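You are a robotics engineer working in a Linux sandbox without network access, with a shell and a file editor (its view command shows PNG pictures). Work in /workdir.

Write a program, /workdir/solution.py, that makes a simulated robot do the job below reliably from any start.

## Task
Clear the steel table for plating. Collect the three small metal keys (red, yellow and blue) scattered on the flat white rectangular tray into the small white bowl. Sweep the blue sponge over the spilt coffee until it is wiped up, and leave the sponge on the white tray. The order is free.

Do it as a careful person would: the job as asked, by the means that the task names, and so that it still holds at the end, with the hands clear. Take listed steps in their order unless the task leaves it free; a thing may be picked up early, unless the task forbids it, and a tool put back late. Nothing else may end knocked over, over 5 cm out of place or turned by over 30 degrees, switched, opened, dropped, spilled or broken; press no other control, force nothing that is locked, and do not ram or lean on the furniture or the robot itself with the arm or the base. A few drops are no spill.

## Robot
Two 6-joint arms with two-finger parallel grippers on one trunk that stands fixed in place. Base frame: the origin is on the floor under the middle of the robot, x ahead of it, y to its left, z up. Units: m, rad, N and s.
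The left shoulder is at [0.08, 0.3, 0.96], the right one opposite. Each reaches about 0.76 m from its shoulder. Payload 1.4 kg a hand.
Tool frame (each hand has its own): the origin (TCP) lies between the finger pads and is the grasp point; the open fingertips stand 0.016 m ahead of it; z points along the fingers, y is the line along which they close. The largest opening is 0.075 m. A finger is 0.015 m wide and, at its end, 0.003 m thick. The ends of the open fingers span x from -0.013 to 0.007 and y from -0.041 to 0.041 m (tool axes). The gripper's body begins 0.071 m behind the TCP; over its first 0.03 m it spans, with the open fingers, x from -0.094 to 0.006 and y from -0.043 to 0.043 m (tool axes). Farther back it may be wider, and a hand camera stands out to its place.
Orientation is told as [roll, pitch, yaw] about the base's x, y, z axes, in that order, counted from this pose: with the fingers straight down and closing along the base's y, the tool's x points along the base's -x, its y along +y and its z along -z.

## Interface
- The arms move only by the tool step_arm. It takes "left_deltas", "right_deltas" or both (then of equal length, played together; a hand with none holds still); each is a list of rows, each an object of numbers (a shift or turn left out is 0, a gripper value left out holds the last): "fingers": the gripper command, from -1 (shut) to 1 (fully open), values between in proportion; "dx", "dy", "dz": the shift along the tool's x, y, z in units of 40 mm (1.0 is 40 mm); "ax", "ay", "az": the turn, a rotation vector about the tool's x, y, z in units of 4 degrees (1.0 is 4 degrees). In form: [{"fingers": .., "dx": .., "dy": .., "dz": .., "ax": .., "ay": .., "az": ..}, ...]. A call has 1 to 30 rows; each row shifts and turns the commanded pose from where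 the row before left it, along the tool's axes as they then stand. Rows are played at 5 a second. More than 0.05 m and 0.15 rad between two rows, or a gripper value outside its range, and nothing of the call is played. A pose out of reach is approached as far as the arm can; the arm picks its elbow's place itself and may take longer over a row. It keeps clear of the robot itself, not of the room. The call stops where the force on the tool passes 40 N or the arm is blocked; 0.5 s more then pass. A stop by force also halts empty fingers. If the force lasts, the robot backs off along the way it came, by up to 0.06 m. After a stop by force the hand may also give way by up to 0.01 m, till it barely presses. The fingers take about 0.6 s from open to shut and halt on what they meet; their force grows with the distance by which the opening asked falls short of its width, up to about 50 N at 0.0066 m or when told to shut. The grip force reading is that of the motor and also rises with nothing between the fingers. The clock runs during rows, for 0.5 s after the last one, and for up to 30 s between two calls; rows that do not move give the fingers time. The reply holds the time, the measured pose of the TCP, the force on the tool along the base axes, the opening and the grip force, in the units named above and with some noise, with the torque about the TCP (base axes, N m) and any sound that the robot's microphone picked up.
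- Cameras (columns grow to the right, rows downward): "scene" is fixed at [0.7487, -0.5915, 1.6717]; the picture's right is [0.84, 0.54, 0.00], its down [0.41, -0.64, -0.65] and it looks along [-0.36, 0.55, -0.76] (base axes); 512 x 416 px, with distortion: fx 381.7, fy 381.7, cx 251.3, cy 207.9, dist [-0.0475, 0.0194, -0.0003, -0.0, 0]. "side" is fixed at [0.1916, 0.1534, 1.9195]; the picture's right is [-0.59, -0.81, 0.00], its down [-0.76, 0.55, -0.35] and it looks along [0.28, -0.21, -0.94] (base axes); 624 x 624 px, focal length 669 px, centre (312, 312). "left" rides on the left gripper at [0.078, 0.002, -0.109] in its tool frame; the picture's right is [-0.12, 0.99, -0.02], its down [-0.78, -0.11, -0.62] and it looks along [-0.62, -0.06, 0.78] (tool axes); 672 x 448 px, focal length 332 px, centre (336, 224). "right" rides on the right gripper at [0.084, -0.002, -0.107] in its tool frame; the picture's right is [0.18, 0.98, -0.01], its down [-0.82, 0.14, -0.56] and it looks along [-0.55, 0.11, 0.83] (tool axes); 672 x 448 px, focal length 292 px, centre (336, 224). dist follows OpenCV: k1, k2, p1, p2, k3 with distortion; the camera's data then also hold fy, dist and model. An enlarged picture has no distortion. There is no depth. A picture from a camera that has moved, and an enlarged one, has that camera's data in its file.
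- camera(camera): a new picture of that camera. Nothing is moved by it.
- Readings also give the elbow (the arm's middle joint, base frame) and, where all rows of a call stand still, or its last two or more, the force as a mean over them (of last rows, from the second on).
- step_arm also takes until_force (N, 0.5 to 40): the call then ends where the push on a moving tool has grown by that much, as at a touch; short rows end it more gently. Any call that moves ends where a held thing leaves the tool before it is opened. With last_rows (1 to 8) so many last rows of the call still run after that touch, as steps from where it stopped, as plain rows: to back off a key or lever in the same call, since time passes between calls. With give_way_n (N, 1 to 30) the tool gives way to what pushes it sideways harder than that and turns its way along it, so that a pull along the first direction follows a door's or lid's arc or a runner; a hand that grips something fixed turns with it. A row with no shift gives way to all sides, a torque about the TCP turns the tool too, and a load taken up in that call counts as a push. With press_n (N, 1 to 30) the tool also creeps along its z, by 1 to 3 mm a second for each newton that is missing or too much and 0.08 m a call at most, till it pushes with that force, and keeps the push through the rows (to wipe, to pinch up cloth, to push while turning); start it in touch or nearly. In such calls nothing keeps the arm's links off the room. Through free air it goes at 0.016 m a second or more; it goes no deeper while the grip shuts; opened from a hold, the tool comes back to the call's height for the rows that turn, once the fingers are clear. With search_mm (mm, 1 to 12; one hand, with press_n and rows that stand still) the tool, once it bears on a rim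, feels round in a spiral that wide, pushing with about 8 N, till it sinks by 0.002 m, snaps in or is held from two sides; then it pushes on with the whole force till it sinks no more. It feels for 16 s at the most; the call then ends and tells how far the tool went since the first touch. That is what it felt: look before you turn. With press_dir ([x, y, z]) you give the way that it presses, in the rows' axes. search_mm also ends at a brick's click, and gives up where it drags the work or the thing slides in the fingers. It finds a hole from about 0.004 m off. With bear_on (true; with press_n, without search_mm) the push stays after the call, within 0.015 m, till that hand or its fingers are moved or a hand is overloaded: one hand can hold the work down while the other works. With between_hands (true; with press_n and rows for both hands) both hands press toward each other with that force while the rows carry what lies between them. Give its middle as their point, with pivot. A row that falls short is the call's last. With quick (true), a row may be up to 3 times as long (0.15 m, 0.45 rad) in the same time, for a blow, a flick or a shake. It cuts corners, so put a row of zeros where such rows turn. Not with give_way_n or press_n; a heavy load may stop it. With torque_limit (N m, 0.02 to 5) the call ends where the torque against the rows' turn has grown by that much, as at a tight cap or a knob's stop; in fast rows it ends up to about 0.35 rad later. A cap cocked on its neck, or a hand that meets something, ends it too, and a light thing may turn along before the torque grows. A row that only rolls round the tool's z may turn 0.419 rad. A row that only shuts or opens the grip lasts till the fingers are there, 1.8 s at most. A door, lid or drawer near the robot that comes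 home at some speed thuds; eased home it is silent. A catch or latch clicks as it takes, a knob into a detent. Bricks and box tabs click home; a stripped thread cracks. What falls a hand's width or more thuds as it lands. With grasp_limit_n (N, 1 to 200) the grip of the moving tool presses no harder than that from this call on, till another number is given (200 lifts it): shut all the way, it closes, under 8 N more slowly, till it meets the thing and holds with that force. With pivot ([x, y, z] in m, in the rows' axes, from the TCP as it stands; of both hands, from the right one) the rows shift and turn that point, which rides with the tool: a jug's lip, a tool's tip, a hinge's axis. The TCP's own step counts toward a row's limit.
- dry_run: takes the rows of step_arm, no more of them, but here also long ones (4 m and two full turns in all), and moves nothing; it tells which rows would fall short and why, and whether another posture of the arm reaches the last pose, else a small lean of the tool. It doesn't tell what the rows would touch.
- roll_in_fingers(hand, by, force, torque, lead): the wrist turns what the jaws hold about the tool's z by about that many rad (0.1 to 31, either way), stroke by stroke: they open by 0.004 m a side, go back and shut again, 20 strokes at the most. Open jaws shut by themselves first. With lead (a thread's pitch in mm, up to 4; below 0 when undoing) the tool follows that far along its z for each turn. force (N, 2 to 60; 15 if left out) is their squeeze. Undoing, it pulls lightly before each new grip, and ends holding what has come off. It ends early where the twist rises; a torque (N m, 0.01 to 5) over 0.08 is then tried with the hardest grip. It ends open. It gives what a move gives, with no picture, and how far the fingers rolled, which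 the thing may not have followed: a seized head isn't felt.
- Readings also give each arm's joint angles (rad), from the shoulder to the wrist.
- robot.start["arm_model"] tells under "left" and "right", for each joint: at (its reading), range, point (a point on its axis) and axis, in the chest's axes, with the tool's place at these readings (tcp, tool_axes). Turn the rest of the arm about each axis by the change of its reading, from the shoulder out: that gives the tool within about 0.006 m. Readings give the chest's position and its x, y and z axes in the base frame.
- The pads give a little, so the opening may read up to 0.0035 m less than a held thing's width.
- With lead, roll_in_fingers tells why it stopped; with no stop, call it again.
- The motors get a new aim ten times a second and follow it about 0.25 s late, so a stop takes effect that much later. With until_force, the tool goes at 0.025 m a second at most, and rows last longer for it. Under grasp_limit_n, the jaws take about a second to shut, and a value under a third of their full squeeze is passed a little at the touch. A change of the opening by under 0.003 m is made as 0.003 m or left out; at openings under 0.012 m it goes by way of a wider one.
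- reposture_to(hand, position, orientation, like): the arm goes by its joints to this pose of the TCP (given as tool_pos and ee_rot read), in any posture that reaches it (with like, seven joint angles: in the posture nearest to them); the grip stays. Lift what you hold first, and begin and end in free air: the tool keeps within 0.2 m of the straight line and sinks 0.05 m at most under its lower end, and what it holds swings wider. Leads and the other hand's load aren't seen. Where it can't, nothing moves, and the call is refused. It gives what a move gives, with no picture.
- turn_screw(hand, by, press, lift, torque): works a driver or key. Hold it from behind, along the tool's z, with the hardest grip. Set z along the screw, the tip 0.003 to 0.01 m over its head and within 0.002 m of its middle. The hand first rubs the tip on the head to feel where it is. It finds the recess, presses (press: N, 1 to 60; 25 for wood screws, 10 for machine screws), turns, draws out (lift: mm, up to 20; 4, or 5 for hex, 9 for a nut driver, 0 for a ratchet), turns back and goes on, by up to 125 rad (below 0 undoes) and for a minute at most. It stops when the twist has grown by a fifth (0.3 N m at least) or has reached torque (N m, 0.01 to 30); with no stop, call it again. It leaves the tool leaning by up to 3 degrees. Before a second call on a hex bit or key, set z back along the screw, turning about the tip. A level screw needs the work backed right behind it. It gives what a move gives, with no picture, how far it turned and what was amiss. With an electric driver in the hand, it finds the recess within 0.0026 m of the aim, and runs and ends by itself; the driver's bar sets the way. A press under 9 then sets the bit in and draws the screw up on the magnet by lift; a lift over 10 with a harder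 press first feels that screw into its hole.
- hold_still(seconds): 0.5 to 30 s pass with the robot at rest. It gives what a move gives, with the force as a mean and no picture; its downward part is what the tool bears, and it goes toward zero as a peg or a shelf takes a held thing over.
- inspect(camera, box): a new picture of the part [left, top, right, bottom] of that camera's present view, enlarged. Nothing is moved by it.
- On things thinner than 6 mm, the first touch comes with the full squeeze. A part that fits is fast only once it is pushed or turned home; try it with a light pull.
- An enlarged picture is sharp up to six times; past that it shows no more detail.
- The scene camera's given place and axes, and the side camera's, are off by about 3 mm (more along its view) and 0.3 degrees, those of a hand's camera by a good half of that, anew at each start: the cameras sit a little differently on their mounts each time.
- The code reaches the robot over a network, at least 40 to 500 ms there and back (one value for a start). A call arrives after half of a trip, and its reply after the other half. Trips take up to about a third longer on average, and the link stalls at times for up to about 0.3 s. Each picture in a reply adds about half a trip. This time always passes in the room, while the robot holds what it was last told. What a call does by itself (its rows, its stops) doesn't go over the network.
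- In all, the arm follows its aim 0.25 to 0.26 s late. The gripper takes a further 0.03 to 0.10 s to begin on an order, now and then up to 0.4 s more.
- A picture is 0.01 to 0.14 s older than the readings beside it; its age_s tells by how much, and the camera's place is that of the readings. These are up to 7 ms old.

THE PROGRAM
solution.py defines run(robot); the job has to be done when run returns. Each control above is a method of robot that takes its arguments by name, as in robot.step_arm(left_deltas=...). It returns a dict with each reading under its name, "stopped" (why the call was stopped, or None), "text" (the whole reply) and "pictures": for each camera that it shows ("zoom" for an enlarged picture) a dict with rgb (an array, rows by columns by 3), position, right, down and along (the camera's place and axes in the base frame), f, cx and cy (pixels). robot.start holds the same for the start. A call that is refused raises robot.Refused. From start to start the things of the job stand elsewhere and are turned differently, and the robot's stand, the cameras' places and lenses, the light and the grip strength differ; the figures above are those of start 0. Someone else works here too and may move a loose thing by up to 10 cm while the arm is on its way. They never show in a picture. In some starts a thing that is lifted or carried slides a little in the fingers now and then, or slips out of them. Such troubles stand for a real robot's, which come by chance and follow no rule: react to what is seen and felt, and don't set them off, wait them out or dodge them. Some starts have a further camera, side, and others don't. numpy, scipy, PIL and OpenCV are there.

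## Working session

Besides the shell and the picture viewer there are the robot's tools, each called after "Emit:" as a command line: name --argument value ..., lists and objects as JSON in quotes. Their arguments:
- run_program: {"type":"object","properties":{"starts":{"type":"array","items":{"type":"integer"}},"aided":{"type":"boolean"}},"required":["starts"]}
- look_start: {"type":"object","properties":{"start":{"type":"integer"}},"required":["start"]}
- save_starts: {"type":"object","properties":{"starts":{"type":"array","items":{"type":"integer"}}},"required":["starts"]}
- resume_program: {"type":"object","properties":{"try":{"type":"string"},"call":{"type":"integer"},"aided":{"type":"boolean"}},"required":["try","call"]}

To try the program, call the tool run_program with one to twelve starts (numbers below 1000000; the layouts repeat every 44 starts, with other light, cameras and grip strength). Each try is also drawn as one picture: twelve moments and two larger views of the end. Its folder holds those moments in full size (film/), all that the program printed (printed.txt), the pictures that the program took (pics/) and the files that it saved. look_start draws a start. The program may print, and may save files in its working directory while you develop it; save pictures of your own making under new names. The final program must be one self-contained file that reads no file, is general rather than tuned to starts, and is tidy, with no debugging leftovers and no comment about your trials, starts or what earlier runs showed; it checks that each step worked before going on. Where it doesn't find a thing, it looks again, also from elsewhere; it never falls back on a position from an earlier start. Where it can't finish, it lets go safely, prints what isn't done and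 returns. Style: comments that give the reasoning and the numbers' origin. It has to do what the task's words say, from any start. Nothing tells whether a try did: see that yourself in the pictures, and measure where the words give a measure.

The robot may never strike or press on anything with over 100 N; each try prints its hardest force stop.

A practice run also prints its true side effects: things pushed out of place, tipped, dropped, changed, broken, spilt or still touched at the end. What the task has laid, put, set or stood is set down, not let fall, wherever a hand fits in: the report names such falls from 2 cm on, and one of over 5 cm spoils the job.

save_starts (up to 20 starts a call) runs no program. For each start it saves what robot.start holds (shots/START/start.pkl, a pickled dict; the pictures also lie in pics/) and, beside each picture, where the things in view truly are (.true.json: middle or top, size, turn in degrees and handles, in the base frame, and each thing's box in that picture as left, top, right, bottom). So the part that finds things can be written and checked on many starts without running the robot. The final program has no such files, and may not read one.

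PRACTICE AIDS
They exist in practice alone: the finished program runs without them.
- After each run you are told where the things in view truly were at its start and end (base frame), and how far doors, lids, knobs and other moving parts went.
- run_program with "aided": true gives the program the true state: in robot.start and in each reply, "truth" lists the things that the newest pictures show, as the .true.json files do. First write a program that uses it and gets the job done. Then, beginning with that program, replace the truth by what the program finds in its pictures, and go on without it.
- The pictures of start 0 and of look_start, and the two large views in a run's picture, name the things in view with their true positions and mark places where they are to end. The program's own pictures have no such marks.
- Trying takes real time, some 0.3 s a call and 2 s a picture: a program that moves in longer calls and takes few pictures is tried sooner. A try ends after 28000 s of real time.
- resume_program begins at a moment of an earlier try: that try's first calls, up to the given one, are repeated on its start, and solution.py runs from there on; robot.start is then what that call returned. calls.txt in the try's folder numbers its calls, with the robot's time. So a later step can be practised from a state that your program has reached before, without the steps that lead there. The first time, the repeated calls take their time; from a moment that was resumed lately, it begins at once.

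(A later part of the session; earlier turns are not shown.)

```bash
cd /workdir; cat src/p2_*.py
```

```text
# ------------------------------------------------------------------ pictures

def ramp(x, low, high):
    return np.clip((x - low) / (high - low), 0, 1)


def white_of(rgb):
    """A camera's colour cast: steel, floor and robot are grey and fill its view."""
    pixels = rgb[::3, ::3].reshape(-1, 3).astype(np.float32)
    top = pixels.max(1)
    grey = pixels[(top > 45) & (top < 248) & (np.ptp(pixels, axis=1) < 0.3 * top)]
    if not len(grey):
        return np.ones(3, np.float32)
    return np.median(grey / grey.mean(1, keepdims=True), 0)


class Picture:
    """One picture with its camera, freed of the colour cast."""

    def __init__(self, camera, data, white):
        self.camera = camera
        self.p = np.array(data["position"], float)
        self.R = np.stack([data["right"], data["down"], data["along"]], 1)
        self.f = np.array([data["f"], data.get("fy", data["f"])])
        self.centre = np.array([data["cx"], data["cy"]]) - 0.5  # pixel middles
        self.dist = np.array(data.get("dist", np.zeros(5)), float)
        rgb = cv2.GaussianBlur(data["rgb"].astype(np.float32), (0, 0), 0.8)
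        # All channels are cut at one level, so that overexposed steel stays grey.
        self.rgb = np.minimum(rgb / white, 255 / white.max()).astype(np.float32)
        self.hue, self.saturation, self.value = cv2.split(
            cv2.cvtColor(self.rgb, cv2.COLOR_RGB2HSV))
        self.clear = np.ones(self.hue.shape, np.float32)  # 0 where the robot hides the view

    def project(self, points):
        """Pixels of points, and the pixels per metre at each."""
        d = (points - self.p) @ self.R
        depth = np.maximum(d[..., 2:], 0.005)
        xy = d[..., :2] / depth
        r2 = np.minimum((xy**2).sum(-1, keepdims=True), 1.5)
        xy = xy * (1 + self.dist[0] * r2 + self.dist[1] * r2**2)
        return self.centre + self.f * xy, self.f[0] / depth[..., 0]

    def tint(self, hue, spread, low, high):
        """From 0 to 1: how far each pixel has this hue, saturated from `low` up."""
        off = np.abs(wrap(self.hue - hue, 360))
        return (ramp(off, spread + 5, spread - 5) * ramp(self.saturation, low, high)
                * ramp(self.value, 20, 40)).astype(np.float32)

    def shows(self, points):
        """For each point, whether it is in the frame and not behind the robot."""
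        return sample(self.clear, self.project(np.atleast_2d(points))[0][None])[0] > 0.9


def sample(image, pixels):
    return cv2.remap(image, np.clip(pixels, -1e4, 1e4).astype(np.float32), None, cv2.INTER_LINEAR)


class TopView:
    """A square of a horizontal plane, resampled from a picture; rows run along x."""

    def __init__(self, picture, centre, radius, step):
        count = int(radius / step)
        ticks = np.arange(-count, count + 1) * step
        x, y = np.meshgrid(ticks, ticks, indexing="ij")
        self.points = centre + np.stack([x, y, 0 * x], -1)
        self.pixels, scale = picture.project(self.points)
        self.blur = np.clip(0.35 * step * scale[count, count], 0.1, 2.0)
        self.clear = sample(picture.clear, self.pixels) > 0.9

    def of(self, image):
        return sample(cv2.GaussianBlur(image, (0, 0), self.blur), self.pixels)


def correlate(image, kernel):
    return cv2.filter2D(image.astype(np.float32), -1, kernel.astype(np.float32),
                        borderType=cv2.BORDER_CONSTANT)


def disc(radius):
    return cv2.getStructuringElement(cv2.MORPH_ELLIPSE, (2 * radius + 1, 2 * radius + 1))


def ring_round(mask, inner, outer):
    mask = mask.astype(np.uint8)
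    return cv2.dilate(mask, disc(outer)) > cv2.dilate(mask, disc(inner))


def peak_along(score):
    """Per row: the place of the highest score, to a fraction of a column, and that score."""
    at = np.clip(score.argmax(1), 1, score.shape[1] - 2)
    a, b, c = (score[np.arange(len(score)), at + k] for k in (-1, 0, 1))
    return at + np.clip(0.5 * (c - a) / np.maximum(2 * b - a - c, 1e-6), -1, 1), b


# -------------------------------------------------------------------- shapes

def box(x, y, z, rounding=0.0):
    """A rounded box: the middles of its eight corner balls, and their radius."""
    spans = [(low + rounding, high - rounding) for low, high in (x, y, z)]
    return np.array(list(itertools.product(*spans))), rounding


def filled(corners, step):
    """Points at most `step` apart throughout a part with eight corners."""
    points = corners.reshape(2, 2, 2, 3)
    for _ in range(3):
        count = int(length(points[1] - points[0]).max() / step) + 2
        points = np.moveaxis(np.linspace(points[0], points[1], count), 0, 2)
    return points.reshape(-1, 3)


class Solid:
    """A coloured thing of convex parts, known by its silhouette."""

    def __init__(self, parts, tints, step, period, roughness, ragged=()):
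        self.parts, self.tints, self.ragged = parts, tints, list(ragged)
        self.step, self.period, self.roughness = step, period, roughness
        self.yaws = np.arange(0, period, rad(7.5))
        self.height = parts[0][0][:, 2].mean()
        self.radius = max(length(c[:, :2]).max() + r for c, r in parts)
        self.points = np.vstack([filled(c + r * np.sign(c - c.mean(0)), self.radius / 8)
                                 for c, r in parts])

    def distance(self, local):
        return np.min([length(local - np.clip(local, c.min(0), c.max(0))) - r
                       for c, r in self.parts + self.ragged], 0)

    def layers(self, picture, view):
        return [view.of(picture.tint(*tint)) * view.clear for tint in self.tints]

    def kernels(self, yaw, sight):
        """Per part: its colour inside the silhouette counts for, round it against."""
        half = int(1.5 * self.radius / self.step) + 6
        masks = []
        for corners, rounding in self.parts:
            points = corners @ about(2, yaw).T
            points = points[:, :2] - (points[:, 2:] - self.height) * sight[:2] / min(sight[2], -0.3)
            cells = np.round(points[:, ::-1] / self.step + half).astype(np.int32)
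            mask = np.zeros((2 * half + 1,) * 2, np.uint8)
            cv2.fillConvexPoly(mask, cv2.convexHull(cells), 1)
            masks.append(cv2.dilate(mask, disc(int(rounding / self.step))) > 0)
        rings = [ring_round(mask, 1, 4) & ~np.any(masks, 0) for mask in masks]
        shares = np.sqrt([mask.sum() for mask in masks])
        return [share / shares.sum() * (mask / mask.sum() - ring / ring.sum())
                for share, mask, ring in zip(shares, masks, rings)]

    def silhouette(self, picture, p, R):
        """Points every 2 mm: on the body, in the picture, the way outward, and their part."""
        hulls, found = [], []
        for corners, rounding in self.parts + self.ragged:
            pixels, scale = picture.project(placed(corners, p, R))
            order = cv2.convexHull(pixels.astype(np.float32), returnPoints=False)[:, 0]
            along = unit(np.roll(pixels[order], -1, 0) - pixels[order])
            normals = np.stack([along[:, 1], -along[:, 0]], 1)
            bounds = (normals * pixels[order]).sum(1) + (rounding + 0.001) * scale[order]
            hulls.append((corners[order], normals, bounds))
        for index, (_, rounding) in enumerate(self.parts):
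            corners, normals, _ = hulls[index]
            for a, b, normal in zip(corners, np.roll(corners, -1, 0), normals):
                count = int(length(b - a) / 0.002) + 1
                body = a + (b - a) * (np.arange(count)[:, None] + 0.5) / count
                pixels, scale = picture.project(placed(body, p, R))
                pixels = pixels + normal * rounding * scale[:, None]
                free = np.ones(count, bool)
                for _, other_normals, bounds in hulls[:index] + hulls[index + 1:]:
                    free &= (pixels @ other_normals.T - bounds).max(1) > 1
                found.append((body[free], pixels[free], np.tile(normal, (free.sum(), 1)),
                              np.full(free.sum(), index)))
        return [np.concatenate(column) for column in zip(*found)]

    def inside(self, picture):
        """Per part: how far each pixel has its colour."""
        return [picture.tint(*tint) for tint in self.tints]

    def edges(self, picture, p, R, reach):
        """Per outline point: how many pixels farther out the picture shows the edge."""
        body, pixels, normals, part = self.silhouette(picture, p, R)
        limit = np.minimum(reach * picture.project(placed(body, p, R))[1] + 2, 60)
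        count = int(limit.max()) + 3
        ticks = np.arange(-count, count + 1)
        line = pixels[:, None] + ticks[:, None] * normals[:, None]
        inside = np.choose(part[:, None], [sample(tint, line) for tint in self.inside(picture)])
        rgb, clear = sample(picture.rgb, line), sample(picture.clear, line) > 0.9
        clear = clear[:, :-6] & clear[:, 6:]
        # The edge is the steepest change of colour across which the tint is lost.
        score = length(rgb[:, 4:-2] - rgb[:, 2:-4]) * ramp(inside[:, :-6] - inside[:, 6:], 0, 0.8)
        at, strength = peak_along(score * clear * (np.abs(ticks[3:-3]) < limit[:, None]))
        return body, normals, at + ticks[3], clear[:, count - 3], strength > 3


def finger(side, gap, stations):
    """Corners of one finger in tool axes, at the given rows of FINGER."""
    return np.array([(x, side * (gap / 2 + y), z) for z, back, front, thickness in FINGER[stations]
                     for x in (back, front) for y in (0, thickness)])


class FingerTips(Solid):
    """The dark ends of the two fingers, in tool axes."""

    def __init__(self, gap):
        super().__init__([(finger(side, gap, [0, 1]), 0.0) for side in (-1, 1)], [], 0, 0, 0.0003)

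    def inside(self, picture):
        darkest = cv2.erode(picture.value, disc(5))
        return [ramp(picture.value - darkest, 50, 15) * (darkest < 110)] * 2


class Rim:
    """A white thing on bright steel, known by its rim: a rectangle with round corners."""

    def __init__(self, half_x, half_y, corner, wall):
        """`wall` is its section, from the foot up: how far outside the rim, and how high."""
        self.wall, height = np.array(wall), wall[-1][1] + 0.002
        self.core, self.corner = np.array([half_x, half_y]) - corner, corner
        self.height, self.period = height, np.pi if self.core.any() else rad(1)
        self.yaws = np.arange(0, self.period, rad(2))
        self.radius, self.step, self.roughness = length(self.core) + corner, 0.002, 0.0012
        angles = (np.arange(72) + 0.5) * np.pi / 36
        loop = level(angles) * corner + np.sign(level(angles)) * [*self.core, 0]
        loop = np.vstack([loop, loop[:1]])
        run = np.r_[0, np.cumsum(length(np.diff(loop, axis=0)))]
        ticks = np.linspace(0, run[-1], int(run[-1] / 0.003), endpoint=False)
        self.points = np.stack([np.interp(ticks, run, c) for c in loop.T], 1) + UP * height
        self.normals = np.cross(unit(np.roll(self.points, -1, 0) - np.roll(self.points, 1, 0)), UP)

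    def beyond(self, local):
        """How far points lie outside the rim's line, seen from above."""
        d = np.abs(local[..., :2]) - self.core
        return length(np.maximum(d, 0)) + np.minimum(d.max(-1), 0) - self.corner

    def distance(self, local):
        section = np.stack([self.beyond(local), local[..., 2]], -1)
        gaps = []
        for start, run in zip(self.wall, np.diff(self.wall, axis=0)):
            along = np.clip((section - start) @ run / (run @ run), 0, 1)
            gaps.append(length(section - start - along[..., None] * run))
        return np.min(gaps, 0) - 0.0025

    def layers(self, picture, view):
        """Directions (as doubled angles) of edges and of thin light lines, faint or strong."""
        shade = np.log(view.of(picture.rgb).mean(2) + 10)
        gx, gy = np.gradient(shade)
        xx, yy, xy = (cv2.Sobel(shade, -1, *order) / 4 for order in ((0, 2), (2, 0), (1, 1)))
        clear = cv2.erode(view.clear.astype(np.uint8), disc(2))
        # The streaks of brushed steel stay under about 1 % and so count for little.
        edge = 0.5 * clear / (gx**2 + gy**2 + 0.012**2)
        line = 0.8 * clear * (xx + yy < 0) / np.sqrt((xx - yy)**2 + 4 * xy**2 + 0.025**2)
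        return [cv2.GaussianBlur(layer, (0, 0), 0.7) for layer in
                ((gx**2 - gy**2) * edge - (xx - yy) * line, 2 * gx * gy * edge - 2 * xy * line)]

    def kernels(self, yaw, sight):
        half = int(self.radius / self.step) + 2
        cells = np.round((self.points @ about(2, yaw).T)[:, :2] / self.step).astype(int) + half
        angles = 2 * (heading_of(self.normals) + yaw)
        kernels = np.zeros((2, 2 * half + 1, 2 * half + 1))
        for kernel, values in zip(kernels, (np.cos(angles), np.sin(angles))):
            np.add.at(kernel, tuple(cells.T), values / len(cells))
        return kernels

    def edges(self, picture, p, R, reach):
        """As Solid.edges; the rim's top is a line lighter than the shade 3 mm to either side."""
        step, side = 0.0005, 6
        count = int((reach + 0.001) / step) + side
        ticks = np.arange(-count, count + 1) * step
        across = self.points[:, None] + ticks[:, None] * self.normals[:, None]
        line = picture.project(p + across @ R.T)[0]
        shade = cv2.GaussianBlur(np.log(sample(picture.rgb, line).mean(2) + 10), (0, 0), 1.2)
        clear = sample(picture.clear, line) > 0.9
        clear = clear[:, :-2 * side] & clear[:, 2 * side:]
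        rises = [np.clip(shade[:, side:-side] - beside, -0.1, 0.1) for beside
                 in (shade[:, :-2 * side], shade[:, 2 * side:])]
        score = (rises[0] + rises[1] + 2 * np.minimum(*rises)) * clear
        at, strength = peak_along(cv2.GaussianBlur(score, (7, 1), 1.5))
        along = unit(np.roll(line[:, count], -1, 0) - np.roll(line[:, count], 1, 0))
        normals = np.stack([along[:, 1], -along[:, 0]], 1)
        per_tick = ((line[:, count + 1] - line[:, count]) * normals).sum(1)
        return (self.points, normals, (at + side - count) * per_tick,
                clear[:, count - side], strength > 0.015)


def search(picture, shape, centre, radius, count, apart):
    """The likeliest (score, place, yaw) of a shape standing at the height of `centre`."""
    middle = centre + UP * shape.height
    view = TopView(picture, middle, radius + shape.radius, shape.step)
    layers = shape.layers(picture, view)
    best, best_yaw = np.full(view.clear.shape, -1.0), np.zeros(view.clear.shape)
    for yaw in shape.yaws:
        kernels = shape.kernels(yaw, unit(middle - picture.p))
        weights = np.abs(kernels).sum(0)
        # A thing partly out of view is judged by the share that shows.
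        share = np.maximum(correlate(view.clear, weights / weights.sum()), 0.3)
        score = sum(map(correlate, layers, kernels)) / np.sqrt(share)
        best_yaw[score > best] = yaw
        best = np.maximum(best, score)
    best[length(view.points - middle) > radius] = -1
    found = []
    for _ in range(count):
        cell = np.unravel_index(best.argmax(), best.shape)
        found.append((best[cell], view.points[cell] - UP * shape.height, best_yaw[cell]))
        best[length(view.points - view.points[cell]) < apart] = -1
    return found


class Match:
    """A shape's pose fitted to the edges in one picture (robust Gauss-Newton).

    `spread` is the covariance (shift, then turn) of the first guess. `agrees` is
    the share of the outline in free view that has an edge on it, `quality` the same
    but less where most is hidden, and `weight` the inverse covariance of the pose
    from this picture alone.
    """

    def __init__(self, picture, shape, p, R, spread, reach=0.008):
        prior, moved = np.linalg.inv(spread), np.zeros(6)
        for reach in reach * np.array([1, 0.7, 0.5, 0.35, 0.3]):
            body, normals, miss, shown, found = shape.edges(picture, p, R, reach)
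            arms = body @ R.T
            pixels, scale = picture.project(p + arms)
            slope = np.stack([((picture.project(p + arms + d)[0] - pixels) * normals).sum(1)
                              for d in np.eye(3) * 1e-5], 1) / 1e-5
            J = np.hstack([slope, np.cross(arms, slope)])
            noise = np.hypot(0.7, shape.roughness * length(slope))
            step = np.zeros(6)
            for tolerance in (reach * scale, 0.5 * reach * scale, 3 * noise, 2 * noise, 2 * noise):
                rest = miss - J @ step
                # Neighbouring edge points err together: eight count as one. Shade and
                # blur also swell or shrink the whole outline, which tells no distance.
                w = (shown & found) / (1 + (rest / tolerance)**2)**2 / noise**2 / 8
                swell = 0.6 * noise
                gain = J.T * w - np.outer(J.T @ (w * swell), w * swell) / (1 + w @ swell**2)
                step = np.linalg.solve(gain @ J + prior, gain @ miss - prior @ moved)
            p, R, moved = p + step[:3], turn(step[3:]) @ R, moved + step
        rest = miss - J @ step
        self.p, self.R, self.weight, self.pull = p, R, gain @ J, gain @ rest
        near = np.abs(rest) < 2 * noise + 0.0005 * scale
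        self.agrees = (shown & found & near).sum() / max(shown.sum(), 1)
        self.quality = self.agrees * ramp(shown.mean(), 0, 0.6)


def patches(mask):
    count, labels = cv2.connectedComponents(mask.astype(np.uint8))
    return [labels == k for k in range(1, count)]


def stains(picture, centre, radius):
    """Brown patches of 8 to 80 cm2 with bare steel all round, each as an array of points."""
    view = TopView(picture, centre, radius, STAIN_CELL)
    brown = ((view.of(picture.tint(*COFFEE)) > 0.5) & view.clear).astype(np.uint8)
    brown = cv2.morphologyEx(brown, cv2.MORPH_CLOSE, disc(3))  # over the highlights
    brown = cv2.morphologyEx(brown, cv2.MORPH_OPEN, disc(2))
    saturation, value = view.of(picture.saturation), view.of(picture.value)
    found = []
    for patch in patches(brown):
        if 8e-4 < patch.sum() * STAIN_CELL**2 < 80e-4:
            steel = (saturation < 0.2) & (value > 0.75 * np.median(value[patch])) & view.clear
            if steel[ring_round(patch, 3, 9)].mean() > 0.6:
                found.append(view.points[patch])
    return found


def traces(picture, stain):
    """The points at which a stain still shows, or None if its place is hidden."""
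    view = TopView(picture, stain.mean(0), 0.1, STAIN_CELL)
    place = np.zeros(view.clear.shape, np.uint8)
    cells = np.round((stain - view.points[0, 0])[:, :2] / STAIN_CELL).astype(int)
    place[tuple(np.clip(cells, 0, len(place) - 1).T)] = 1
    clear = cv2.erode(view.clear.astype(np.uint8), disc(2)) > 0
    on, beside, around = (mask & clear for mask in (
        ring_round(place == 0, 1, 7), ring_round(place, 1, 7), ring_round(place, 8, 16)))
    if clear[place > 0].mean() < 0.9 or not around.any():
        return None
    rgb = cv2.GaussianBlur(view.of(picture.rgb), (0, 0), 1.0)
    brown = (rgb[..., 0] - rgb[..., 2]) / (rgb[..., 0] + rgb[..., 2] + 30)
    # Standing coffee measures 0.3. Reflections tinge the steel by up to a tenth of that,
    # but softly, so a far thinner film still shows as a step along the stain's outline.
    spots = (brown > np.percentile(brown[around], 70) + 0.035) & clear
    spots = view.points[spots & (cv2.dilate(place, disc(8)) > 0)]
    if len(spots) * STAIN_CELL**2 > 0.4e-4:
        return spots
    return stain if brown[on].mean() > brown[beside].mean() + 0.004 else stain[:0]


STAIN_CELL = 0.002

# A finger as the hand cameras show it, from its tip back. Each row: z, the least and
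# the greatest x there, and the thickness.
FINGER = np.array([(0.016, -0.005, 0.004, 0.002), (-0.012, -0.024, 0.0075, 0.008),
                   (-0.035, -0.040, 0.010, 0.016), (-0.066, -0.062, 0.014, 0.036)])
LINK_RADIUS = 0.055

# Sizes in metres, as measured on enlarged pictures. A key's origin lies under the
# middle of its head and its x runs along the blade; the blade's teeth are left out.
# A tint is a hue and its spread in degrees, and the saturations at which it begins
# and is full; the spreads leave room for the shifts of colour and light.
KEY_TINTS = {"red key": (0, 24, 0.25, 0.5), "yellow key": (50, 22, 0.2, 0.5),
             "blue key": (215, 28, 0.3, 0.5)}
BRASS, PALE_BLUE, COFFEE = (45, 25, 0.12, 0.35), (200, 45, 0.05, 0.16), (22, 32, 0.17, 0.33)
KEYS = tuple(KEY_TINTS)
HEAD = np.array([0.045, 0.028, 0.0095])
BLADE_END = 0.0625
KEY_MIDDLE = np.array([0.018, 0, HEAD[2] / 2])
SPONGE = np.array([0.11, 0.07, 0.035])
TRAY_FLOOR = 0.004
KEY_PARTS = [box((-HEAD[0] / 2, HEAD[0] / 2), (-HEAD[1] / 2, HEAD[1] / 2), (0, HEAD[2]), 0.003),
             box((0.02, BLADE_END), (-0.0042, 0.0042), (0.0033, 0.006))]
KEY_TEETH = box((0.034, 0.058), (-0.0068, -0.003), (0.0033, 0.006))
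SHAPES = {name: Solid(KEY_PARTS, [tint, BRASS], 0.0015, 2 * np.pi, 0.0003, [KEY_TEETH])
          for name, tint in KEY_TINTS.items()}
SHAPES["sponge"] = Solid([box((-SPONGE[0] / 2, SPONGE[0] / 2), (-SPONGE[1] / 2, SPONGE[1] / 2),
                              (0, SPONGE[2]), 0.004)], [PALE_BLUE], 0.003, np.pi, 0.0012)
SHAPES["tray"] = Rim(0.098, 0.128, 0.012, [(0, -0.01), (0, 0.01)])
SHAPES["bowl"] = Rim(0.0675, 0.0675, 0.0675,
                     [(-0.0675, 0.005), (-0.034, 0.005), (-0.012, 0.024), (0, 0.054)])
```

```bash
cd /workdir; cat src/p3_*.py src/p5_*.py
```

```text
# -------------------------------------------------------- where everything is

def tool_reading(reply, hand):
    R = Rotation.from_euler("xyz", reply[hand + "_ee_rot"]).as_matrix() @ about(1, np.pi)
    return np.array(reply[hand + "_tool_pos"]), R


def within(frame, pose):
    """A pose in the axes of another."""
    return frame[1].T @ (pose[0] - frame[0]), frame[1].T @ pose[1]


def carried(frame, pose):
    """The reverse of `within`, also for an array of frames."""
    return frame[0] + frame[1] @ pose[0], frame[1] @ pose[1]


def nudged(pose, error):
    return carried(pose, (error[:3], turn(error[3:])))


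def difference(a, b):
    return np.r_[a[0] - b[0], turn_vector(a[1] @ b[1].T)]


class Filter:
    """An iterated Kalman filter whose state is made of named parts."""

    def __init__(self):
        self.slots, self.x, self.P = {}, np.zeros(0), np.zeros((0, 0))

    def __getitem__(self, name):
        return self.x[self.slots[name]]

    def reset(self, name, mean, sigma):
        if name not in self.slots:
            self.slots[name] = slice(len(self.x), len(self.x) + len(sigma))
            self.x, self.P = np.pad(self.x, (0, len(sigma))), np.pad(self.P, (0, len(sigma)))
        slot = self.slots[name]
        self.x[slot], self.P[slot], self.P[:, slot] = mean, 0, 0
        self.loosen(name, sigma)

    def loosen(self, name, sigma):
        self.P[self.slots[name], self.slots[name]] += np.diag(sigma)**2

    def slope(self, function):
        here, columns = function(), []
        for i in range(len(self.x)):
            self.x[i] += 1e-6
            columns.append((function() - here) / 1e-6)
            self.x[i] -= 1e-6
        return here, np.stack(columns, 1)

    def update(self, miss, weight, pull=0.0, gate=np.inf):
        """Bring miss() toward zero, unless that takes more than `gate` standard deviations."""
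        before = self.x.copy()
        for _ in range(3):
            rest, H = self.slope(miss)
            spread = H @ self.P @ H.T
            damping = np.linalg.inv(np.eye(len(H)) + weight @ spread)
            push = damping @ (pull - weight @ (rest + H @ (before - self.x)))
            self.x = before + self.P @ H.T @ push
        if push @ spread @ push > gate**2:
            self.x = before
            return False
        self.P = self.P - self.P @ H.T @ damping @ weight @ H @ self.P
        self.P = (self.P + self.P.T) / 2
        return True


# Standard deviations of the x, y, height, two tilts and yaw of a thing newly found:
# when it lies flat, and when it may rest on a rim or on another thing.
FLAT = np.array([0.05, 0.05, 0.0003, 0.003, 0.003, 0.5])
ASLANT = np.array([0.05, 0.05, 0.005, 0.08, 0.08, 0.5])
# What play in the joints adds to a hand's pose from one move to the next.
PLAY = np.r_[[0.0008] * 3, [rad(0.25)] * 3]


class World(Filter):
    """The table's height, the things, and the errors of both arms and of all cameras.

    A hand is up to 15 mm and 7 degrees from where its motors say, far too much for a
    key. Every thing seen in any picture corrects one common estimate, so each arm is
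    calibrated by its own camera as it works.
    """

    def __init__(self, start):
        super().__init__()
        self.kinematics = {hand: Kinematics(start, hand) for hand in HANDS}
        self.white = {name: white_of(data["rgb"]) for name, data in start["pictures"].items()}
        self.cameras = {name: Picture(name, data, self.white[name])
                        for name, data in start["pictures"].items()}
        self.mounts = {name: (picture.p, picture.R) for name, picture in self.cameras.items()}
        self.fixed = [name for name in ("scene", "side") if name in self.cameras]
        self.joints, self.gap, self.squeeze = {}, {}, {}
        self.standing = set()  # the things whose place on the table or the tray is known
        self.load = {}  # per hand: the thing that it holds, and its pose in the tool's axes
        self.read(start)
        # A kitchen table's height is only the first guess.
        self.reset("table", 0.88, [0.02])
        for name in self.cameras:
            share = 0.6 if name in HANDS else 1.0
            self.reset((name, "mount"), 0, share * np.r_[0.0035, 0.0035, 0.007, [rad(0.35)] * 3])
        for hand in HANDS:
            self.mounts[hand] = within(tool_reading(start, hand), self.mounts[hand])
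            self.reset((hand, "joints"), 0, rad([1, 1, 1.5, 3, 3, 3]))
            self.reset((hand, "foot"), 0, [0.01] * 3)
            self.reset((hand, "tool"), 0, [0.002] * 3 + [rad(0.3)] * 3)
            self.reset((hand, "play"), 0, PLAY)

    def read(self, reply):
        for hand in HANDS:
            self.joints[hand] = self.kinematics[hand].joints(*tool_reading(reply, hand))
            self.gap[hand] = reply[hand + "_finger_gap"]
            self.squeeze[hand] = reply[hand + "_finger_force"]

    @property
    def table(self):
        return self["table"][0]

    def tool(self, hand, q=None):
        """The true tool pose at these motor angles (the present ones if left out)."""
        q = self.joints[hand] if q is None else q
        p, R = self.kinematics[hand].pose(q + self[hand, "joints"])
        return nudged((p + self[hand, "foot"], R), self[hand, "tool"] + self[hand, "play"])

    def motors(self, hand, p, R, spare=0.06):
        """The motor angles for true tool poses, and whether `spare` rad remain at each joint."""
        p, R = nudged((p, R), -self[hand, "tool"] - self[hand, "play"])
        arm = self.kinematics[hand]
        q = arm.joints(p - self[hand, "foot"], R) - self[hand, "joints"]
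        return q, ((q > arm.low + spare) & (q < arm.high - spare)).all(-1)

    def camera_pose(self, name):
        mount = nudged(self.mounts[name], self[name, "mount"])
        return carried(self.tool(name), mount) if name in HANDS else mount

    def pose(self, name):
        x, y, z, roll, pitch, yaw = self[name]
        return np.array([x, y, z + self.table]), turn([roll, pitch, 0]) @ about(2, yaw)

    def upright(self, name):
        return self.place(name), about(2, self[name][5])

    def place(self, name):
        return self.pose(name)[0]

    def floor(self, p):
        """The point under p on the tray, or beside the tray on the table."""
        on_tray = "tray" in self.standing and self.beyond("tray", p) < 0
        return np.array([p[0], p[1], self.table + TRAY_FLOOR * on_tray])

    def put(self, name, p, yaw):
        """Begin a thing's estimate anew. A key or the sponge may lie aslant on another thing."""
        loose = isinstance(SHAPES[name], Solid)
        p = self.floor(p) if loose else np.r_[p[:2], self.table]
        points = placed(SHAPES[name].points, p, about(2, yaw))
        aslant = loose and self.clearance(points[None], name)[0] < 0.001
        self.reset(name, [*(p - UP * self.table), 0, 0, yaw], ASLANT if aslant else FLAT)

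    def clearance(self, points, but):
        """Per set of points: its least distance from the things on the table, but for one."""
        gaps = [np.ones(len(points))]
        for name in self.standing - {but}:
            p, R = self.pose(name)
            if length(points[:, 0] - p).min() < SHAPES[name].radius + 0.25:
                gaps.append(SHAPES[name].distance((points - p) @ R).min(1))
        return np.min(gaps, 0)

    def beyond(self, name, points):
        """How far points lie outside the rim of the tray or the bowl."""
        p, R = self.pose(name)
        return SHAPES[name].beyond((points - p) @ R)

    def hand_parts(self, hand, gap):
        """Convex parts of a hand, by their corners in tool axes."""
        parts = [finger(side, gap, [k, k + 1]) for k in range(3) for side in (-1, 1)]
        x, y, z = self.mounts[hand][0]
        camera = box((x - 0.012, x + 0.026), (y - 0.016, y + 0.016), (z - 0.03, z + 0.006))
        stalk = box((-0.02, x), (y - 0.014, y + 0.014), (z - 0.025, z))
        rail = box((-0.094, 0.01), np.array([-1, 1]) * max(0.048, gap / 2 + 0.036), (-0.1, -0.066))
        motor = box((-0.076, -0.012), (-0.032, 0.032), (-0.19, -0.1))
        return parts + [corners for corners, _ in (rail, motor, stalk, camera)]

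    def aim(self, picture, without=None):
        """Give a picture its estimated pose, and mask what the robot and its loads hide."""
        picture.p, picture.R = self.camera_pose(picture.camera)
        picture.clear[:] = 1
        for hand in HANDS:
            tool, margin = self.tool(hand), 0.002 if hand == picture.camera else 0.008
            parts = [(placed(corners, *tool), margin)
                     for corners in self.hand_parts(hand, self.gap[hand])]
            if hand in self.load and self.load[hand][0] != without:
                name, grip = self.load[hand]
                parts += [(placed(corners, *carried(tool, grip)), rounding + 0.004)
                          for corners, rounding in SHAPES[name].parts]
            chain = self.kinematics[hand].chain(self.joints[hand] + self[hand, "joints"])
            parts += [(chain[k:k + 2], LINK_RADIUS) for k in range(len(chain) - 1)]
            for corners, radius in parts:
                if ((corners - picture.p) @ picture.R[:, 2]).min() > 0.01:
                    pixels, scale = picture.project(corners)
                    circle = level(np.arange(12) * np.pi / 6)[:, None, :2] * radius
                    outline = np.clip(pixels + circle * scale[:, None], -2e4, 2e4).reshape(-1, 2)
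                    cv2.fillConvexPoly(picture.clear, cv2.convexHull(outline.astype(np.int32)), 0)
        return picture

    def seen_from(self, picture, pose):
        """Where a pose would seem to be, to a picture that keeps its present aim."""
        return carried((picture.p, picture.R), within(self.camera_pose(picture.camera), pose))

    def find(self, picture, name, radius):
        """The best match of a thing within `radius` of its last place, if it is a good one."""
        shape, pose = SHAPES[name], self.pose(name)
        self.aim(picture)
        H = self.slope(lambda: difference(self.seen_from(picture, self.pose(name)), pose))[1]
        spread = H @ self.P @ H.T
        radius += 3 * np.sqrt(min(np.trace(spread[:3, :3]), 0.02**2))
        # An unsure camera may show the thing larger or smaller: try it in steps of 12 %.
        rung = 0.12 * abs(picture.p[2] - pose[0][2])
        rungs = min(int(3 * np.sqrt(spread[2, 2]) / rung), 4)
        spread += np.diag(FLAT)**2
        matches = [Match(picture, shape, *pose, spread)]
        if matches[0].quality < 0.85:
            found = [hit for k in range(-rungs, rungs + 1)
                     for hit in search(picture, shape, pose[0] + UP * k * rung, radius, 3, 0.012)]
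            matches += [Match(picture, shape, p, about(2, yaw), spread) for score, p, yaw
                        in sorted(found, key=lambda hit: -hit[0])[:4] if score > 0.25]
        best = max(matches, key=lambda match: match.quality)
        return best if best.quality > 0.6 else None

    def see(self, picture, name, radius=0.12):
        """Correct the estimate by one thing in one picture; tells whether it was there."""
        match = self.find(picture, name, radius)
        if match is None:
            return False
        yaw, period = heading_of(match.R[:, 0]), SHAPES[name].period
        self[name][5] += period * np.round((yaw - self[name][5]) / period)

        def miss():
            return difference(self.seen_from(picture, self.pose(name)), (match.p, match.R))

        if not (name in self.standing and self.update(miss, match.weight, match.pull, gate=4.5)):
            # The thing is new, or no error of arm or camera explains this: it has been moved.
            if match.quality < 0.7:
                return False
            self.put(name, match.p, yaw)
            if not self.update(miss, match.weight, match.pull, gate=6):
                return False
        self.standing.add(name)
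        return True

    def see_fingers(self, picture):
        """The fingertips in a hand's own picture tell how its camera sits on its bracket."""
        hand = picture.camera
        picture.p, picture.R = self.camera_pose(hand)
        picture.clear[:] = 1
        match = Match(picture, FingerTips(self.gap[hand]), *self.tool(hand),
                      np.diag([0.002] * 3 + [0.003] * 3)**2, reach=0.005)
        if match.agrees > 0.5:
            self.update(lambda: difference(self.seen_from(picture, self.tool(hand)),
                                           (match.p, match.R)),
                        match.weight / 4, match.pull / 4, gate=4.5)


# ------------------------------------------------------------------- looking

class Eyes:
    """Takes pictures and hands what they show to the world."""

    def __init__(self, robot, world, arms):
        self.robot, self.world, self.arms = robot, world, arms

    def take(self, camera):
        data = self.robot.camera(camera=camera)["pictures"][camera]
        picture = Picture(camera, data, self.world.white[camera])
        if camera in HANDS and camera not in self.world.load:
            self.world.see_fingers(picture)
        return self.world.aim(picture)

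    def enlarged(self, centre, radius, cameras=None):
        """The ball round a place, from each fixed camera in turn that sees much of it."""
        for camera in cameras or self.world.fixed:
            whole = self.world.aim(self.world.cameras[camera])
            if whole.shows(centre + 0.45 * radius * level(np.arange(12) * np.pi / 6)).mean() < 0.3:
                continue
            size = np.array(whole.clear.shape[::-1])
            pixel, scale = whole.project(centre)
            half = size * np.clip(radius * scale / size.min(), 1 / 12, 0.49)
            pixel = np.clip(pixel, half, size - half)
            reply = self.robot.inspect(camera=camera,
                                       box=[int(v) for v in (*(pixel - half), *(pixel + half))])
            yield self.world.aim(Picture(camera, reply["pictures"]["zoom"],
                                         self.world.white[camera]))

    def overviews(self):
        """Whole pictures from ever new places: the arms at home, then each swung inward."""
        for arm in self.arms.values():
            arm.go_home()
        yield from map(self.take, self.world.fixed + list(HANDS))
        for arm, inward in zip(self.arms.values(), (-1, 1)):
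            arm.travel(np.r_[inward * rad(35), arm.home[1:]])
            yield from map(self.take, self.world.fixed + [arm.hand])
            arm.go_home()

    def look(self, hand, *names):
        """Which of these things the hand's camera shows now."""
        picture = self.take(hand)
        return [name for name in names if self.world.see(picture, name)]

    def check(self, name):
        """Whether a fixed camera shows a thing at or near its last place."""
        pictures = self.enlarged(self.world.place(name), SHAPES[name].radius + 0.08)
        return any(self.world.see(picture, name) for picture in pictures)

    def hunt(self, name, centre, radius):
        """Find a thing whose place is not known: the likeliest places, each enlarged."""
        world, shape = self.world, SHAPES[name]
        world.standing.discard(name)
        for picture in self.overviews():
            for score, p, yaw in search(picture, shape, world.floor(centre), radius, 3, 0.05):
                if score < 0.27:
                    break
                world.put(name, p, yaw)
                closer = ([picture] if picture.camera in HANDS else
                          self.enlarged(p, shape.radius + 0.04, [picture.camera]))
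                if any(world.see(view, name, 0.04) for view in closer):
                    return True
        return False

    def in_bowl(self, key, picture):
        """Whether a patch of the key's colour, wider than a blade, shows within the bowl's rim."""
        rim = self.world.place("bowl") + UP * SHAPES["bowl"].height
        view = TopView(picture, rim, 0.07, 0.001)
        colour = ((view.of(picture.tint(*KEY_TINTS[key])) > 0.7) & view.clear
                  & (self.world.beyond("bowl", view.points) < -0.003))
        nearer = (picture.p[2] - rim[2]) / (picture.p[2] - rim[2] + 0.035)
        return cv2.erode(colour.astype(np.uint8), disc(max(round(6.5 * nearer), 3))).any()
```

```bash
cd /workdir; cat dev/harness.py dev/trace.py dev/exp_grip.py dev/tr.sh; ls runs
```

```text
# ===== development harness
import pickle, traceback, time as _time
np.set_printoptions(precision=1, suppress=True, linewidth=200, floatmode='fixed')
NAMES={'red key':'van key','yellow key':'gas key','blue key':'gate key','sponge':'blue sponge','tray':'flat white tray','bowl':'soup bowl'}
def true(T,n):
    t=T[NAMES[n]]; c=np.array(t['centre']); zt=T['flat white tray']['foot_top_z'][0]
    if 'key' in n:
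        a=rad(t['yaw']+90); return c-level(a)*.02-UP*.0045,a
    if n=='sponge':
        k=np.array(t['corners']); return np.r_[c[:2],zt],heading_of(k[0]-k[3]+k[1]-k[2])
    return np.r_[c[:2],zt],rad(t['yaw'])*(n=='tray')
class Rec:
    def __init__(s,robot):
        s._r=robot; s.start=robot.start; s.Refused=robot.Refused; s.log=[]; s.T={}; s.keep('start',{},robot.start); s.f=open('trace.txt','w')
    def keep(s,name,kw,r):
        for t in r.get('truth',[]): s.T[t['name']]=t
        r=dict(r); r['pictures']={c:dict(d,rgb=cv2.imencode('.png',d['rgb'])[1]) for c,d in r.get('pictures',{}).items()}
        s.log.append((name,kw,r))
    def say(s,*a): print(len(s.log)-1,*a,file=s.f,flush=True)
    def __getattr__(s,name):
        def call(**kw):
            r=getattr(s._r,name)(**kw); s.keep(name,kw,r); return r
        return call
    def save(s): pickle.dump(s.log,open('log.pkl','wb'))
def _wrap(cls,name,after=None,before=None):
    f=getattr(cls,name)
    def g(self,*a,**k):
        if before: before(self,*a)
        r=f(self,*a,**k)
        if after: after(self,r,*a)
        return r
    setattr(cls,name,g)
def instrument(R):
    def state(arm,tag):
        w=arm.world; R.say(tag,arm.hand[0],'r %.3f tilt %.0f'%(arm.radial(arm.pose()[0])[0],np.degrees(np.arccos(-arm.pose()[1][2,2]))),'lag',arm.lag()*1e3,'low %.1f gap %.1f F %.0f'%(arm.lowest()*1e3,w.gap[arm.hand]*1e3,w.squeeze[arm.hand]))
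    _wrap(World,'find',lambda w,m,pic,n,r:R.say('   find',pic.camera,n,'%.2f'%m.quality if m else '--',(m.p-w.place(n))*1e3 if m else ''))
    _wrap(World,'put',None,lambda w,n,p,*a:R.say('   put',n,p*1e3,'MOVED %.0f'%(1e3*length((p-w.place(n))[:2])) if n in w.standing else ''))
    _wrap(Arm,'settle',lambda a,r,*_:state(a,'  settled'))
    _wrap(Arm,'touch_down',lambda a,r,g:state(a,'  touch %.1f'%(r*1e3)))
    _wrap(Arm,'set_gap',lambda a,r,g:state(a,'  set_gap'))
    _wrap(Eyes,'in_bowl',lambda e,r,k,p:R.say('  in_bowl',k,p.camera,r))
    _wrap(Eyes,'hunt',lambda e,r,n,*a:R.say('hunt',n,r))
    _wrap(Job,'approach',lambda j,r,a,n,*_:R.say('approach',a.hand,n,'cost %.1f'%r[0].cost,r[0].label,r[0].gap))
    _wrap(Job,'coffee_left',lambda j,r,a:R.say('coffee_left',len(r)*.04))
    _wrap(Job,'find_coffee',lambda j,r,a:R.say('coffee',r.mean(0)*1e3,len(r)*.04))
    for n in ('set_on_tray','put_in_bowl','scrub','clear_hands','locate_keys','drag_key','put_back','review'): _wrap(Job,n,None,lambda j,*a,n=n:R.say(n,'cpu %.0f'%_time.process_time()))
def run(robot):
    R=Rec(robot); instrument(R)
    import builtins
    def pr(*a,**k):
        builtins.print(*a,**k)
        if not k: R.say('PRINT',*a)
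    globals()['print']=pr
    try: Job(R).do()
    except Exception: R.say(traceback.format_exc()); print(traceback.format_exc()[-200:])
    finally: R.save()

def do(self):
    R=self.eyes.robot; w=self.world; self.survey()
    seed=int(abs(w.place('tray')[1])*1e4); order=list(np.random.default_rng(seed).permutation([9,12,13,17,18,11,14,15,16,10,12,13])); done=0; out=[]
    tp=lambda n:true(R.T,n)[0][:2].copy()
    t00=tp('tray')
    for k in range(2):
        opts=[(a.radial(w.place(key))[0],key,a.hand) for key in KEYS if key in w.standing and key not in self.shifted for a in self.arms.values() if key_press(a,key).pose]
        r,key,h=max(opts); k0,t0=tp(key),tp('tray'); a=self.arms[h]
        c=key_press(a,key); d=key_drag(a,key,c.pose)
        self.attempt(lambda:self.drag_key(a,key))
        out.append('drag r%.3f want %.0f key %.0f tray %.0f'%(r,1e3*length(d.pose[0]-c.pose[0]) if d.pose else -1,1e3*length(tp(key)-k0),1e3*length(tp('tray')-t0)))
    t1=tp('tray')
    for g in order:
        if done>=6: break
        un=[k for k in KEYS if k not in w.standing and k not in self.collected]
        if un: self.attempt(lambda:self.locate_keys(un))
        fl=[(key,i) for key in KEYS for i in range(len(KEY_GRIPS)) if i!=g]*20
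        opts=[(key_grasp(a,key,rad(44),fl).cost+(a.goal is a.home)*2,key,a.hand) for key in KEYS if key in w.standing for a in self.arms.values()]
        c,key,h=min(opts); arm=self.arms[h]
        if c>14: continue
        done+=1; o=['g%d'%g]
        def step():
            choice,goal=self.approach(self.use(arm),key,functools.partial(key_grasp,arm,key,rad(44),fl),.022)
            o[0]='g%d t%.0f'%(choice.label[1],np.degrees(np.arccos(-choice.pose[1][2,2])))
            self.pick_key(arm,key,choice,goal); o.append('%.1f'%(w.gap[h]*1e3)); self.eyes.take(h)
            q=arm.above(arm.goal); q2=q.copy(); q2[0]+=.12*np.sign(arm.radial(w.place('tray'))[1]-q[0]); arm.travel(q2); arm.travel(q); arm.travel(q2); self.check_load(arm); o.append('%.1f'%(w.gap[h]*1e3)); self.eyes.take(h)
            self.put_back(arm); o.append('ok')
        self.attempt(step); out.append(' '.join(o))
    self.clear_hands(); self.eyes.check('tray'); print(*out,'tray %.0f'%(1e3*length(tp('tray')-t1)),w.fixed,sep=' | ')
Job.do=do
#!/bin/bash
for s in "$@"; do echo == $s; grep -v "find .* \(1.00\|0.[89].\) \[ *-\?[0-4]\.. *-\?[0-4]\.. *-\?[0-4]\..\]" /workdir/runs/$s/trace.txt | awk '$1>14' | cut -c1-110; done
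003_start0
004_start0
004_start2
004_start7
005_start1
005_start11
005_start13
005_start17
005_start18
005_start2
005_start21
005_start22
005_start25
005_start26
005_start31
005_start5
006_start0
006_start18
007_start0
007_start18
008_start0
008_start18
008_start21
008_start26
008_start6
008_start9
009_start21
009_start6
009_start9
010_start45
010_start50
010_start52
010_start55
010_start60
010_start65
010_start70
010_start71
011_start70
012_start45
012_start52
012_start55
012_start60
012_start65
012_start70
012_start71
```

```bash
cd /workdir; cat dev/t10.py dev/ff.sh; cat dev/fake.py; cat dev/t12.py | head -40; ls shots | tr '\n' ' '
```

```text
from t1 import *
class F:
    class Refused(Exception): pass
def job(s):
    st,T=load(s); f=F(); f.start=st; J=Job(f); w=J.world
    w.reset('table',true(T,'tray')[0][2],[.001])
    for n in ['tray']+list(NAMES): w.put(n,*true(T,n)); w.standing.add(n)
    return J
if __name__=='__main__':
  J=job(26); w=J.world; k=w.kinematics['right']; print(np.degrees(k.low),np.degrees(k.high),k.links*1e3,k.wrist*1e3)
  arm=J.arms['right']
  # top press reach
  h,t,roll,r=combinations(rad(np.arange(-20,21,10)),rad(np.arange(40,80,2)),rad(np.arange(0,121,10)),np.arange(.66,.78,.005))
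  R=attitude(h,t)@about(2,roll)
  pts=np.vstack(w.hand_parts('right',0)); tip=np.vstack([finger(1,0,[0]),finger(-1,0,[0])])
  for z in (.0135,.0095):
    p=k.foot*[1,1,0]+level(0)*r[:,None]+UP*(w.table+z)-R@np.array([0,0,.016])
    p[:,2]+=w.table+z-placed(tip,p,R)[...,2].min(1)
    ok=w.motors('right',p,R,.03)[1]&(placed(np.vstack(w.hand_parts('right',0)[4:]),p,R)[...,2].min(1)-w.table>.018)
    for ro in np.unique(roll): m=ok&(roll==ro); print('%.0f:%.3f/%.0f'%(np.degrees(ro),r[m].max(initial=0),np.degrees(t[m].max(initial=0))),end=' ')
    print()
  rows=[]
  for s in starts():
    J=job(s); w=J.world; c=placed(np.array([[x,y,0] for x in (-.078,.078) for y in np.linspace(-.108,.108,9)]),*w.pose('tray'))
    rows.append((s,min(a.radial(w.place('tray'))[0] for a in J.arms.values()),np.min([a.radial(c)[0] for a in J.arms.values()],0).max(),*[a.radial(w.place('bowl'))[0] for a in J.arms.values()],J.arms['left'].radial(w.place('tray'))[0],J.arms['right'].radial(w.place('tray'))[0],J.arms['left'].radial(w.place('sponge'))[0]))
  print('s traymid farcorner bowlL bowlR trayL trayR spongeL')
  for r in sorted(rows,key=lambda r:-r[2]): print(r[0],*['%.2f'%v for v in r[1:]],end=' | ')
#!/bin/bash
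# run fake.py on two cpus
export OMP_NUM_THREADS=1 OPENBLAS_NUM_THREADS=1; cd /workdir/dev; printf '%s\n' "$@" | xargs -P2 -n4 python fake.py 2>&1 | cut -c1-330
# offline dry run with ideal arm and truth instead of pictures: checks the planners on all saved layouts
from t1 import *
import sol, traceback
class Fake:
    class Refused(Exception): pass
    def __init__(s,st):
        s.start=st; s.P={h:tool_reading(st,h) for h in HANDS}; s.g={h:.075 for h in HANDS}; s.rows=0; s.calls=0
    def step_arm(s,**kw):
        (k,rows),=kw.items(); h=k[:-7]; assert 1<=len(rows)<=30; s.rows+=len(rows); s.calls+=1
        for r in rows:
            d=np.array([r['dx'],r['dy'],r['dz']])*.04; a=rad(4)*np.array([r['ax'],r['ay'],r['az']]); assert length(d)<.05 and length(a)<.15,(d,a)
            s.P[h]=carried(s.P[h],(d,turn(a))); s.g[h]=(r['fingers']+1)/2*.075
        o={'stopped':None}
        for h in HANDS:
            p,R=s.P[h]; w=s.job.world; ld=w.load.get(h)
            pts=np.vstack(w.hand_parts(h,.03)[:2]+([placed(SHAPES[ld[0]].points,*ld[1])] if ld else []))
            if p[0]>.33 or p[1]>.4: p=p+UP*max(0,w.floor(p)[2]-placed(pts,p,R)[:,2].min())
            o[h+'_tool_pos']=p; o[h+'_ee_rot']=Rotation.from_matrix(R@about(1,np.pi)).as_euler('xyz')
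            wd=0 if not ld else .04 if ld[0]=='sponge' else s.width
            o[h+'_finger_gap']=max(s.g[h],wd); o[h+'_finger_force']=10*(s.g[h]<=wd+1e-4)
        return o
KD=sol.key_drag
for s0 in (list(map(int,sys.argv[1:])) or starts()):
    s=s0%1000; st,T=load(s); F=Fake(st); J=F.job=Job(F); w=J.world; t0=time.process_time(); o=[]
    w.reset('table',true(T,'tray')[0][2],[.001])
    for n in ['tray']+list(NAMES): w.put(n,*true(T,n)); w.standing.add(n)
    def look(h,*n): w.standing.update(n); return list(n)
    J.eyes.look=look; J.eyes.hunt=lambda n,*a:bool(look(0,n)); J.eyes.check=lambda n:True; J.eyes.in_bowl=lambda k,p:w.beyond('bowl',w.place(k))<0; w.see=lambda *a:True; w.aim=lambda p:p; J.eyes.take=lambda c:None; J.eyes.enlarged=lambda *a:[None]
    p,R=w.pose('sponge'); J.stain=J.coffee=placed(np.array([[.09,-.05,0],[.15,.02,0]]),p,R); J.coffee_left=lambda a:[]
    ap=J.approach
    def approach(arm,n,*a):
        c,g=ap(arm,n,*a); o.append('%s%s g%s c%.1f t%.0f'%(arm.hand[0].upper(),n[0],c.label[1] if c.label else '',c.cost,np.degrees(np.arccos(-c.pose[1][2,2]))))
        if c.label: wd=KEY_GRIPS[c.label[1]][3]; F.width=.01 if wd<.025 else .028 if abs(KEY_GRIPS[c.label[1]][2])>.9 else wd
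        return c,g
    J.approach=approach; lg=J.let_go
    def let_go(arm):
        n,g=w.load[arm.hand]; p,R=carried(arm.pose(),g); d=p+R@KEY_MIDDLE-w.place('bowl')
        o.append('>B %.0f,%.0f,s%.0f|'%(length(d[:2])*1e3,d[2]*1e3,np.degrees(np.arccos(min(1,R[2,2])))) if length(d)<.1 else '>T %.0f|'%(-1e3*w.beyond('tray',placed(SHAPES[n].points,p,R)).max())); lg(arm)
    J.let_go=let_go; sol.print=lambda *a:o.append(' '.join(a)) if a[0]!='Done.' else 0
    kd=KD
    def key_drag(arm,key,press):
        c=kd(arm,key,press)
        if c.pose: d=c.pose[0]-press[0]; w[key][:2]+=d[:2]; o.append('>D %.0f|'%(1e3*length(d)))
        return c
    sol.key_drag=key_drag
    for a in J.arms.values(): a.go_home()
    if s0>=1000:
        rng=np.random.default_rng(s0); n=KEYS[rng.integers(3)]
        for _ in range(200):
            d=level(rng.uniform(0,7))*rng.uniform(.05,.1); pts=placed(SHAPES[n].points,*w.pose(n))+d
            if w.clearance(pts[None],n)[0]>0.001 and w.beyond('tray',pts).max()<0: w[n][:2]+=d[:2]; break
    J.do(); print(s0,*o,'%.0fs+%.0f'%(F.rows*.2+F.calls*.8,time.process_time()-t0))
from t10 import *
for s in map(int,sys.argv[1:]):
    J=job(s); w=J.world; L,Rr=J.arms['left'],J.arms['right']
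    print(s,'tray',w.place('tray')*1e3,np.degrees(w['tray'][5]),'bowl',w.place('bowl')*1e3,[(k[0],(w.place(k)[:2]*1e3).round().tolist(),round(np.degrees(w[k][5]))) for k in KEYS])
    for k in KEYS: w.standing.discard(k)
    yaws=rad(np.arange(-90,90,15)); print('yaw      ',' '.join('%4.0f'%v for v in np.degrees(yaws)))
    for x,y in [(-.065,-.095),(-.05,-.08),(-.065,-.06),(-.03,-.095),(-.03,-.06),(-.065,-.02)]:
        p=placed(np.array([[x,y,.004]]),*w.pose('tray'))
        for a in (Rr,L):
            print(a.hand[0],'%.3f %3.0f'%(a.radial(p[0])[0],np.degrees(a.radial(p[0])[1])),' '.join('%4.1f'%v for v in taking_cost(a,'red key',np.repeat(p,len(yaws),0),yaws)),x,y)
0 1 10 11 12 13 14 15 16 17 18 19 2 21 22 23 24 25 26 27 28 29 3 30 31 4 5 6 7 8 9 
```

```bash
cd /workdir; grep -h -B4 "PRINT Setback" runs/012_start52/trace.txt runs/012_start65/trace.txt | grep -v find | cut -c1-130; echo; grep -h -A1 "  touch" runs/012_*/trace.txt | awk '/touch/{t=$3; for(i=1;i<=NF;i++) if($i=="low") l=$(i+1)} /set_gap/{for(i=1;i<=NF;i++) if($i=="low") m=$(i+1); if($NF>20) printf "%s:%s>%s  ", t,l,m}'
```

```text
91   settled r r 0.640 tilt 46 lag [ 0.9 -0.3  1.2] low 23.0 gap 59.9 F 0
91 approach right red key cost 6.9 ('red key', 9) 0.06
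94   touch 2.0 r r 0.650 tilt 48 lag [ 8.7  5.8 14.4] low 5.9 gap 59.9 F 0
95 PRINT Setback: the right arm stopped in row 5 (right hand): the held thing left the tool; the commanded pose is now the measure
--
132   settled l r 0.624 tilt 43 lag [ 1.0 -0.4  6.0] low 27.6 gap 26.6 F 0
132 approach left blue key cost 6.9 ('blue key', 16) 0.027
134   touch 1.9 l r 0.625 tilt 44 lag [ 1.7 -0.5  8.9] low 5.5 gap 26.6 F 0
135   set_gap l r 0.627 tilt 44 lag [ 1.8 -1.0  5.8] low 8.9 gap 0.0 F 44
135 PRINT Setback: the fingers missed the blue key.
--
152   settled r r 0.588 tilt 38 lag [0.4 0.0 1.4] low 23.6 gap 65.1 F 0
152 approach right yellow key cost 4.2 ('yellow key', 12) 0.065
155   touch 4.1 r r 0.600 tilt 41 lag [10.6  3.9 20.1] low 8.7 gap 65.1 F 0
156   set_gap r r 0.603 tilt 42 lag [2.6 2.0 5.4] low 8.5 gap 0.0 F 43
156 PRINT Setback: the fingers missed the yellow key.

1.5:5.5>3.5  1.9:6.3>4.2  2.2:6.3>4.3  1.3:5.4>3.6  1.6:5.3>4.8  1.2:5.3>3.8  2.1:6.3>4.5  0.8:4.6>5.1  1.9:5.5>8.9  1.5:6.2>2.4  0.3:4.2>3.9  1.0:4.9>4.2  1.0:5.0>4.1  0.9:5.0>3.7  0.7:4.6>3.3  0.9:4.7>2.8  1.5:5.7>3.9  2.7:6.4>4.2  1.5:5.8>4.2  0.9:5.8>3.5  1.4:5.3>4.9  1.8:5.7>4.0  1.9:6.1>3.7  4.1:8.7>8.5  2.4:6.0>4.3  2.1:6.7>2.6  2.7:6.9>5.3  0.7:5.2>5.1  1.5:5.5>4.0  2.1:6.5>7.5  
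```

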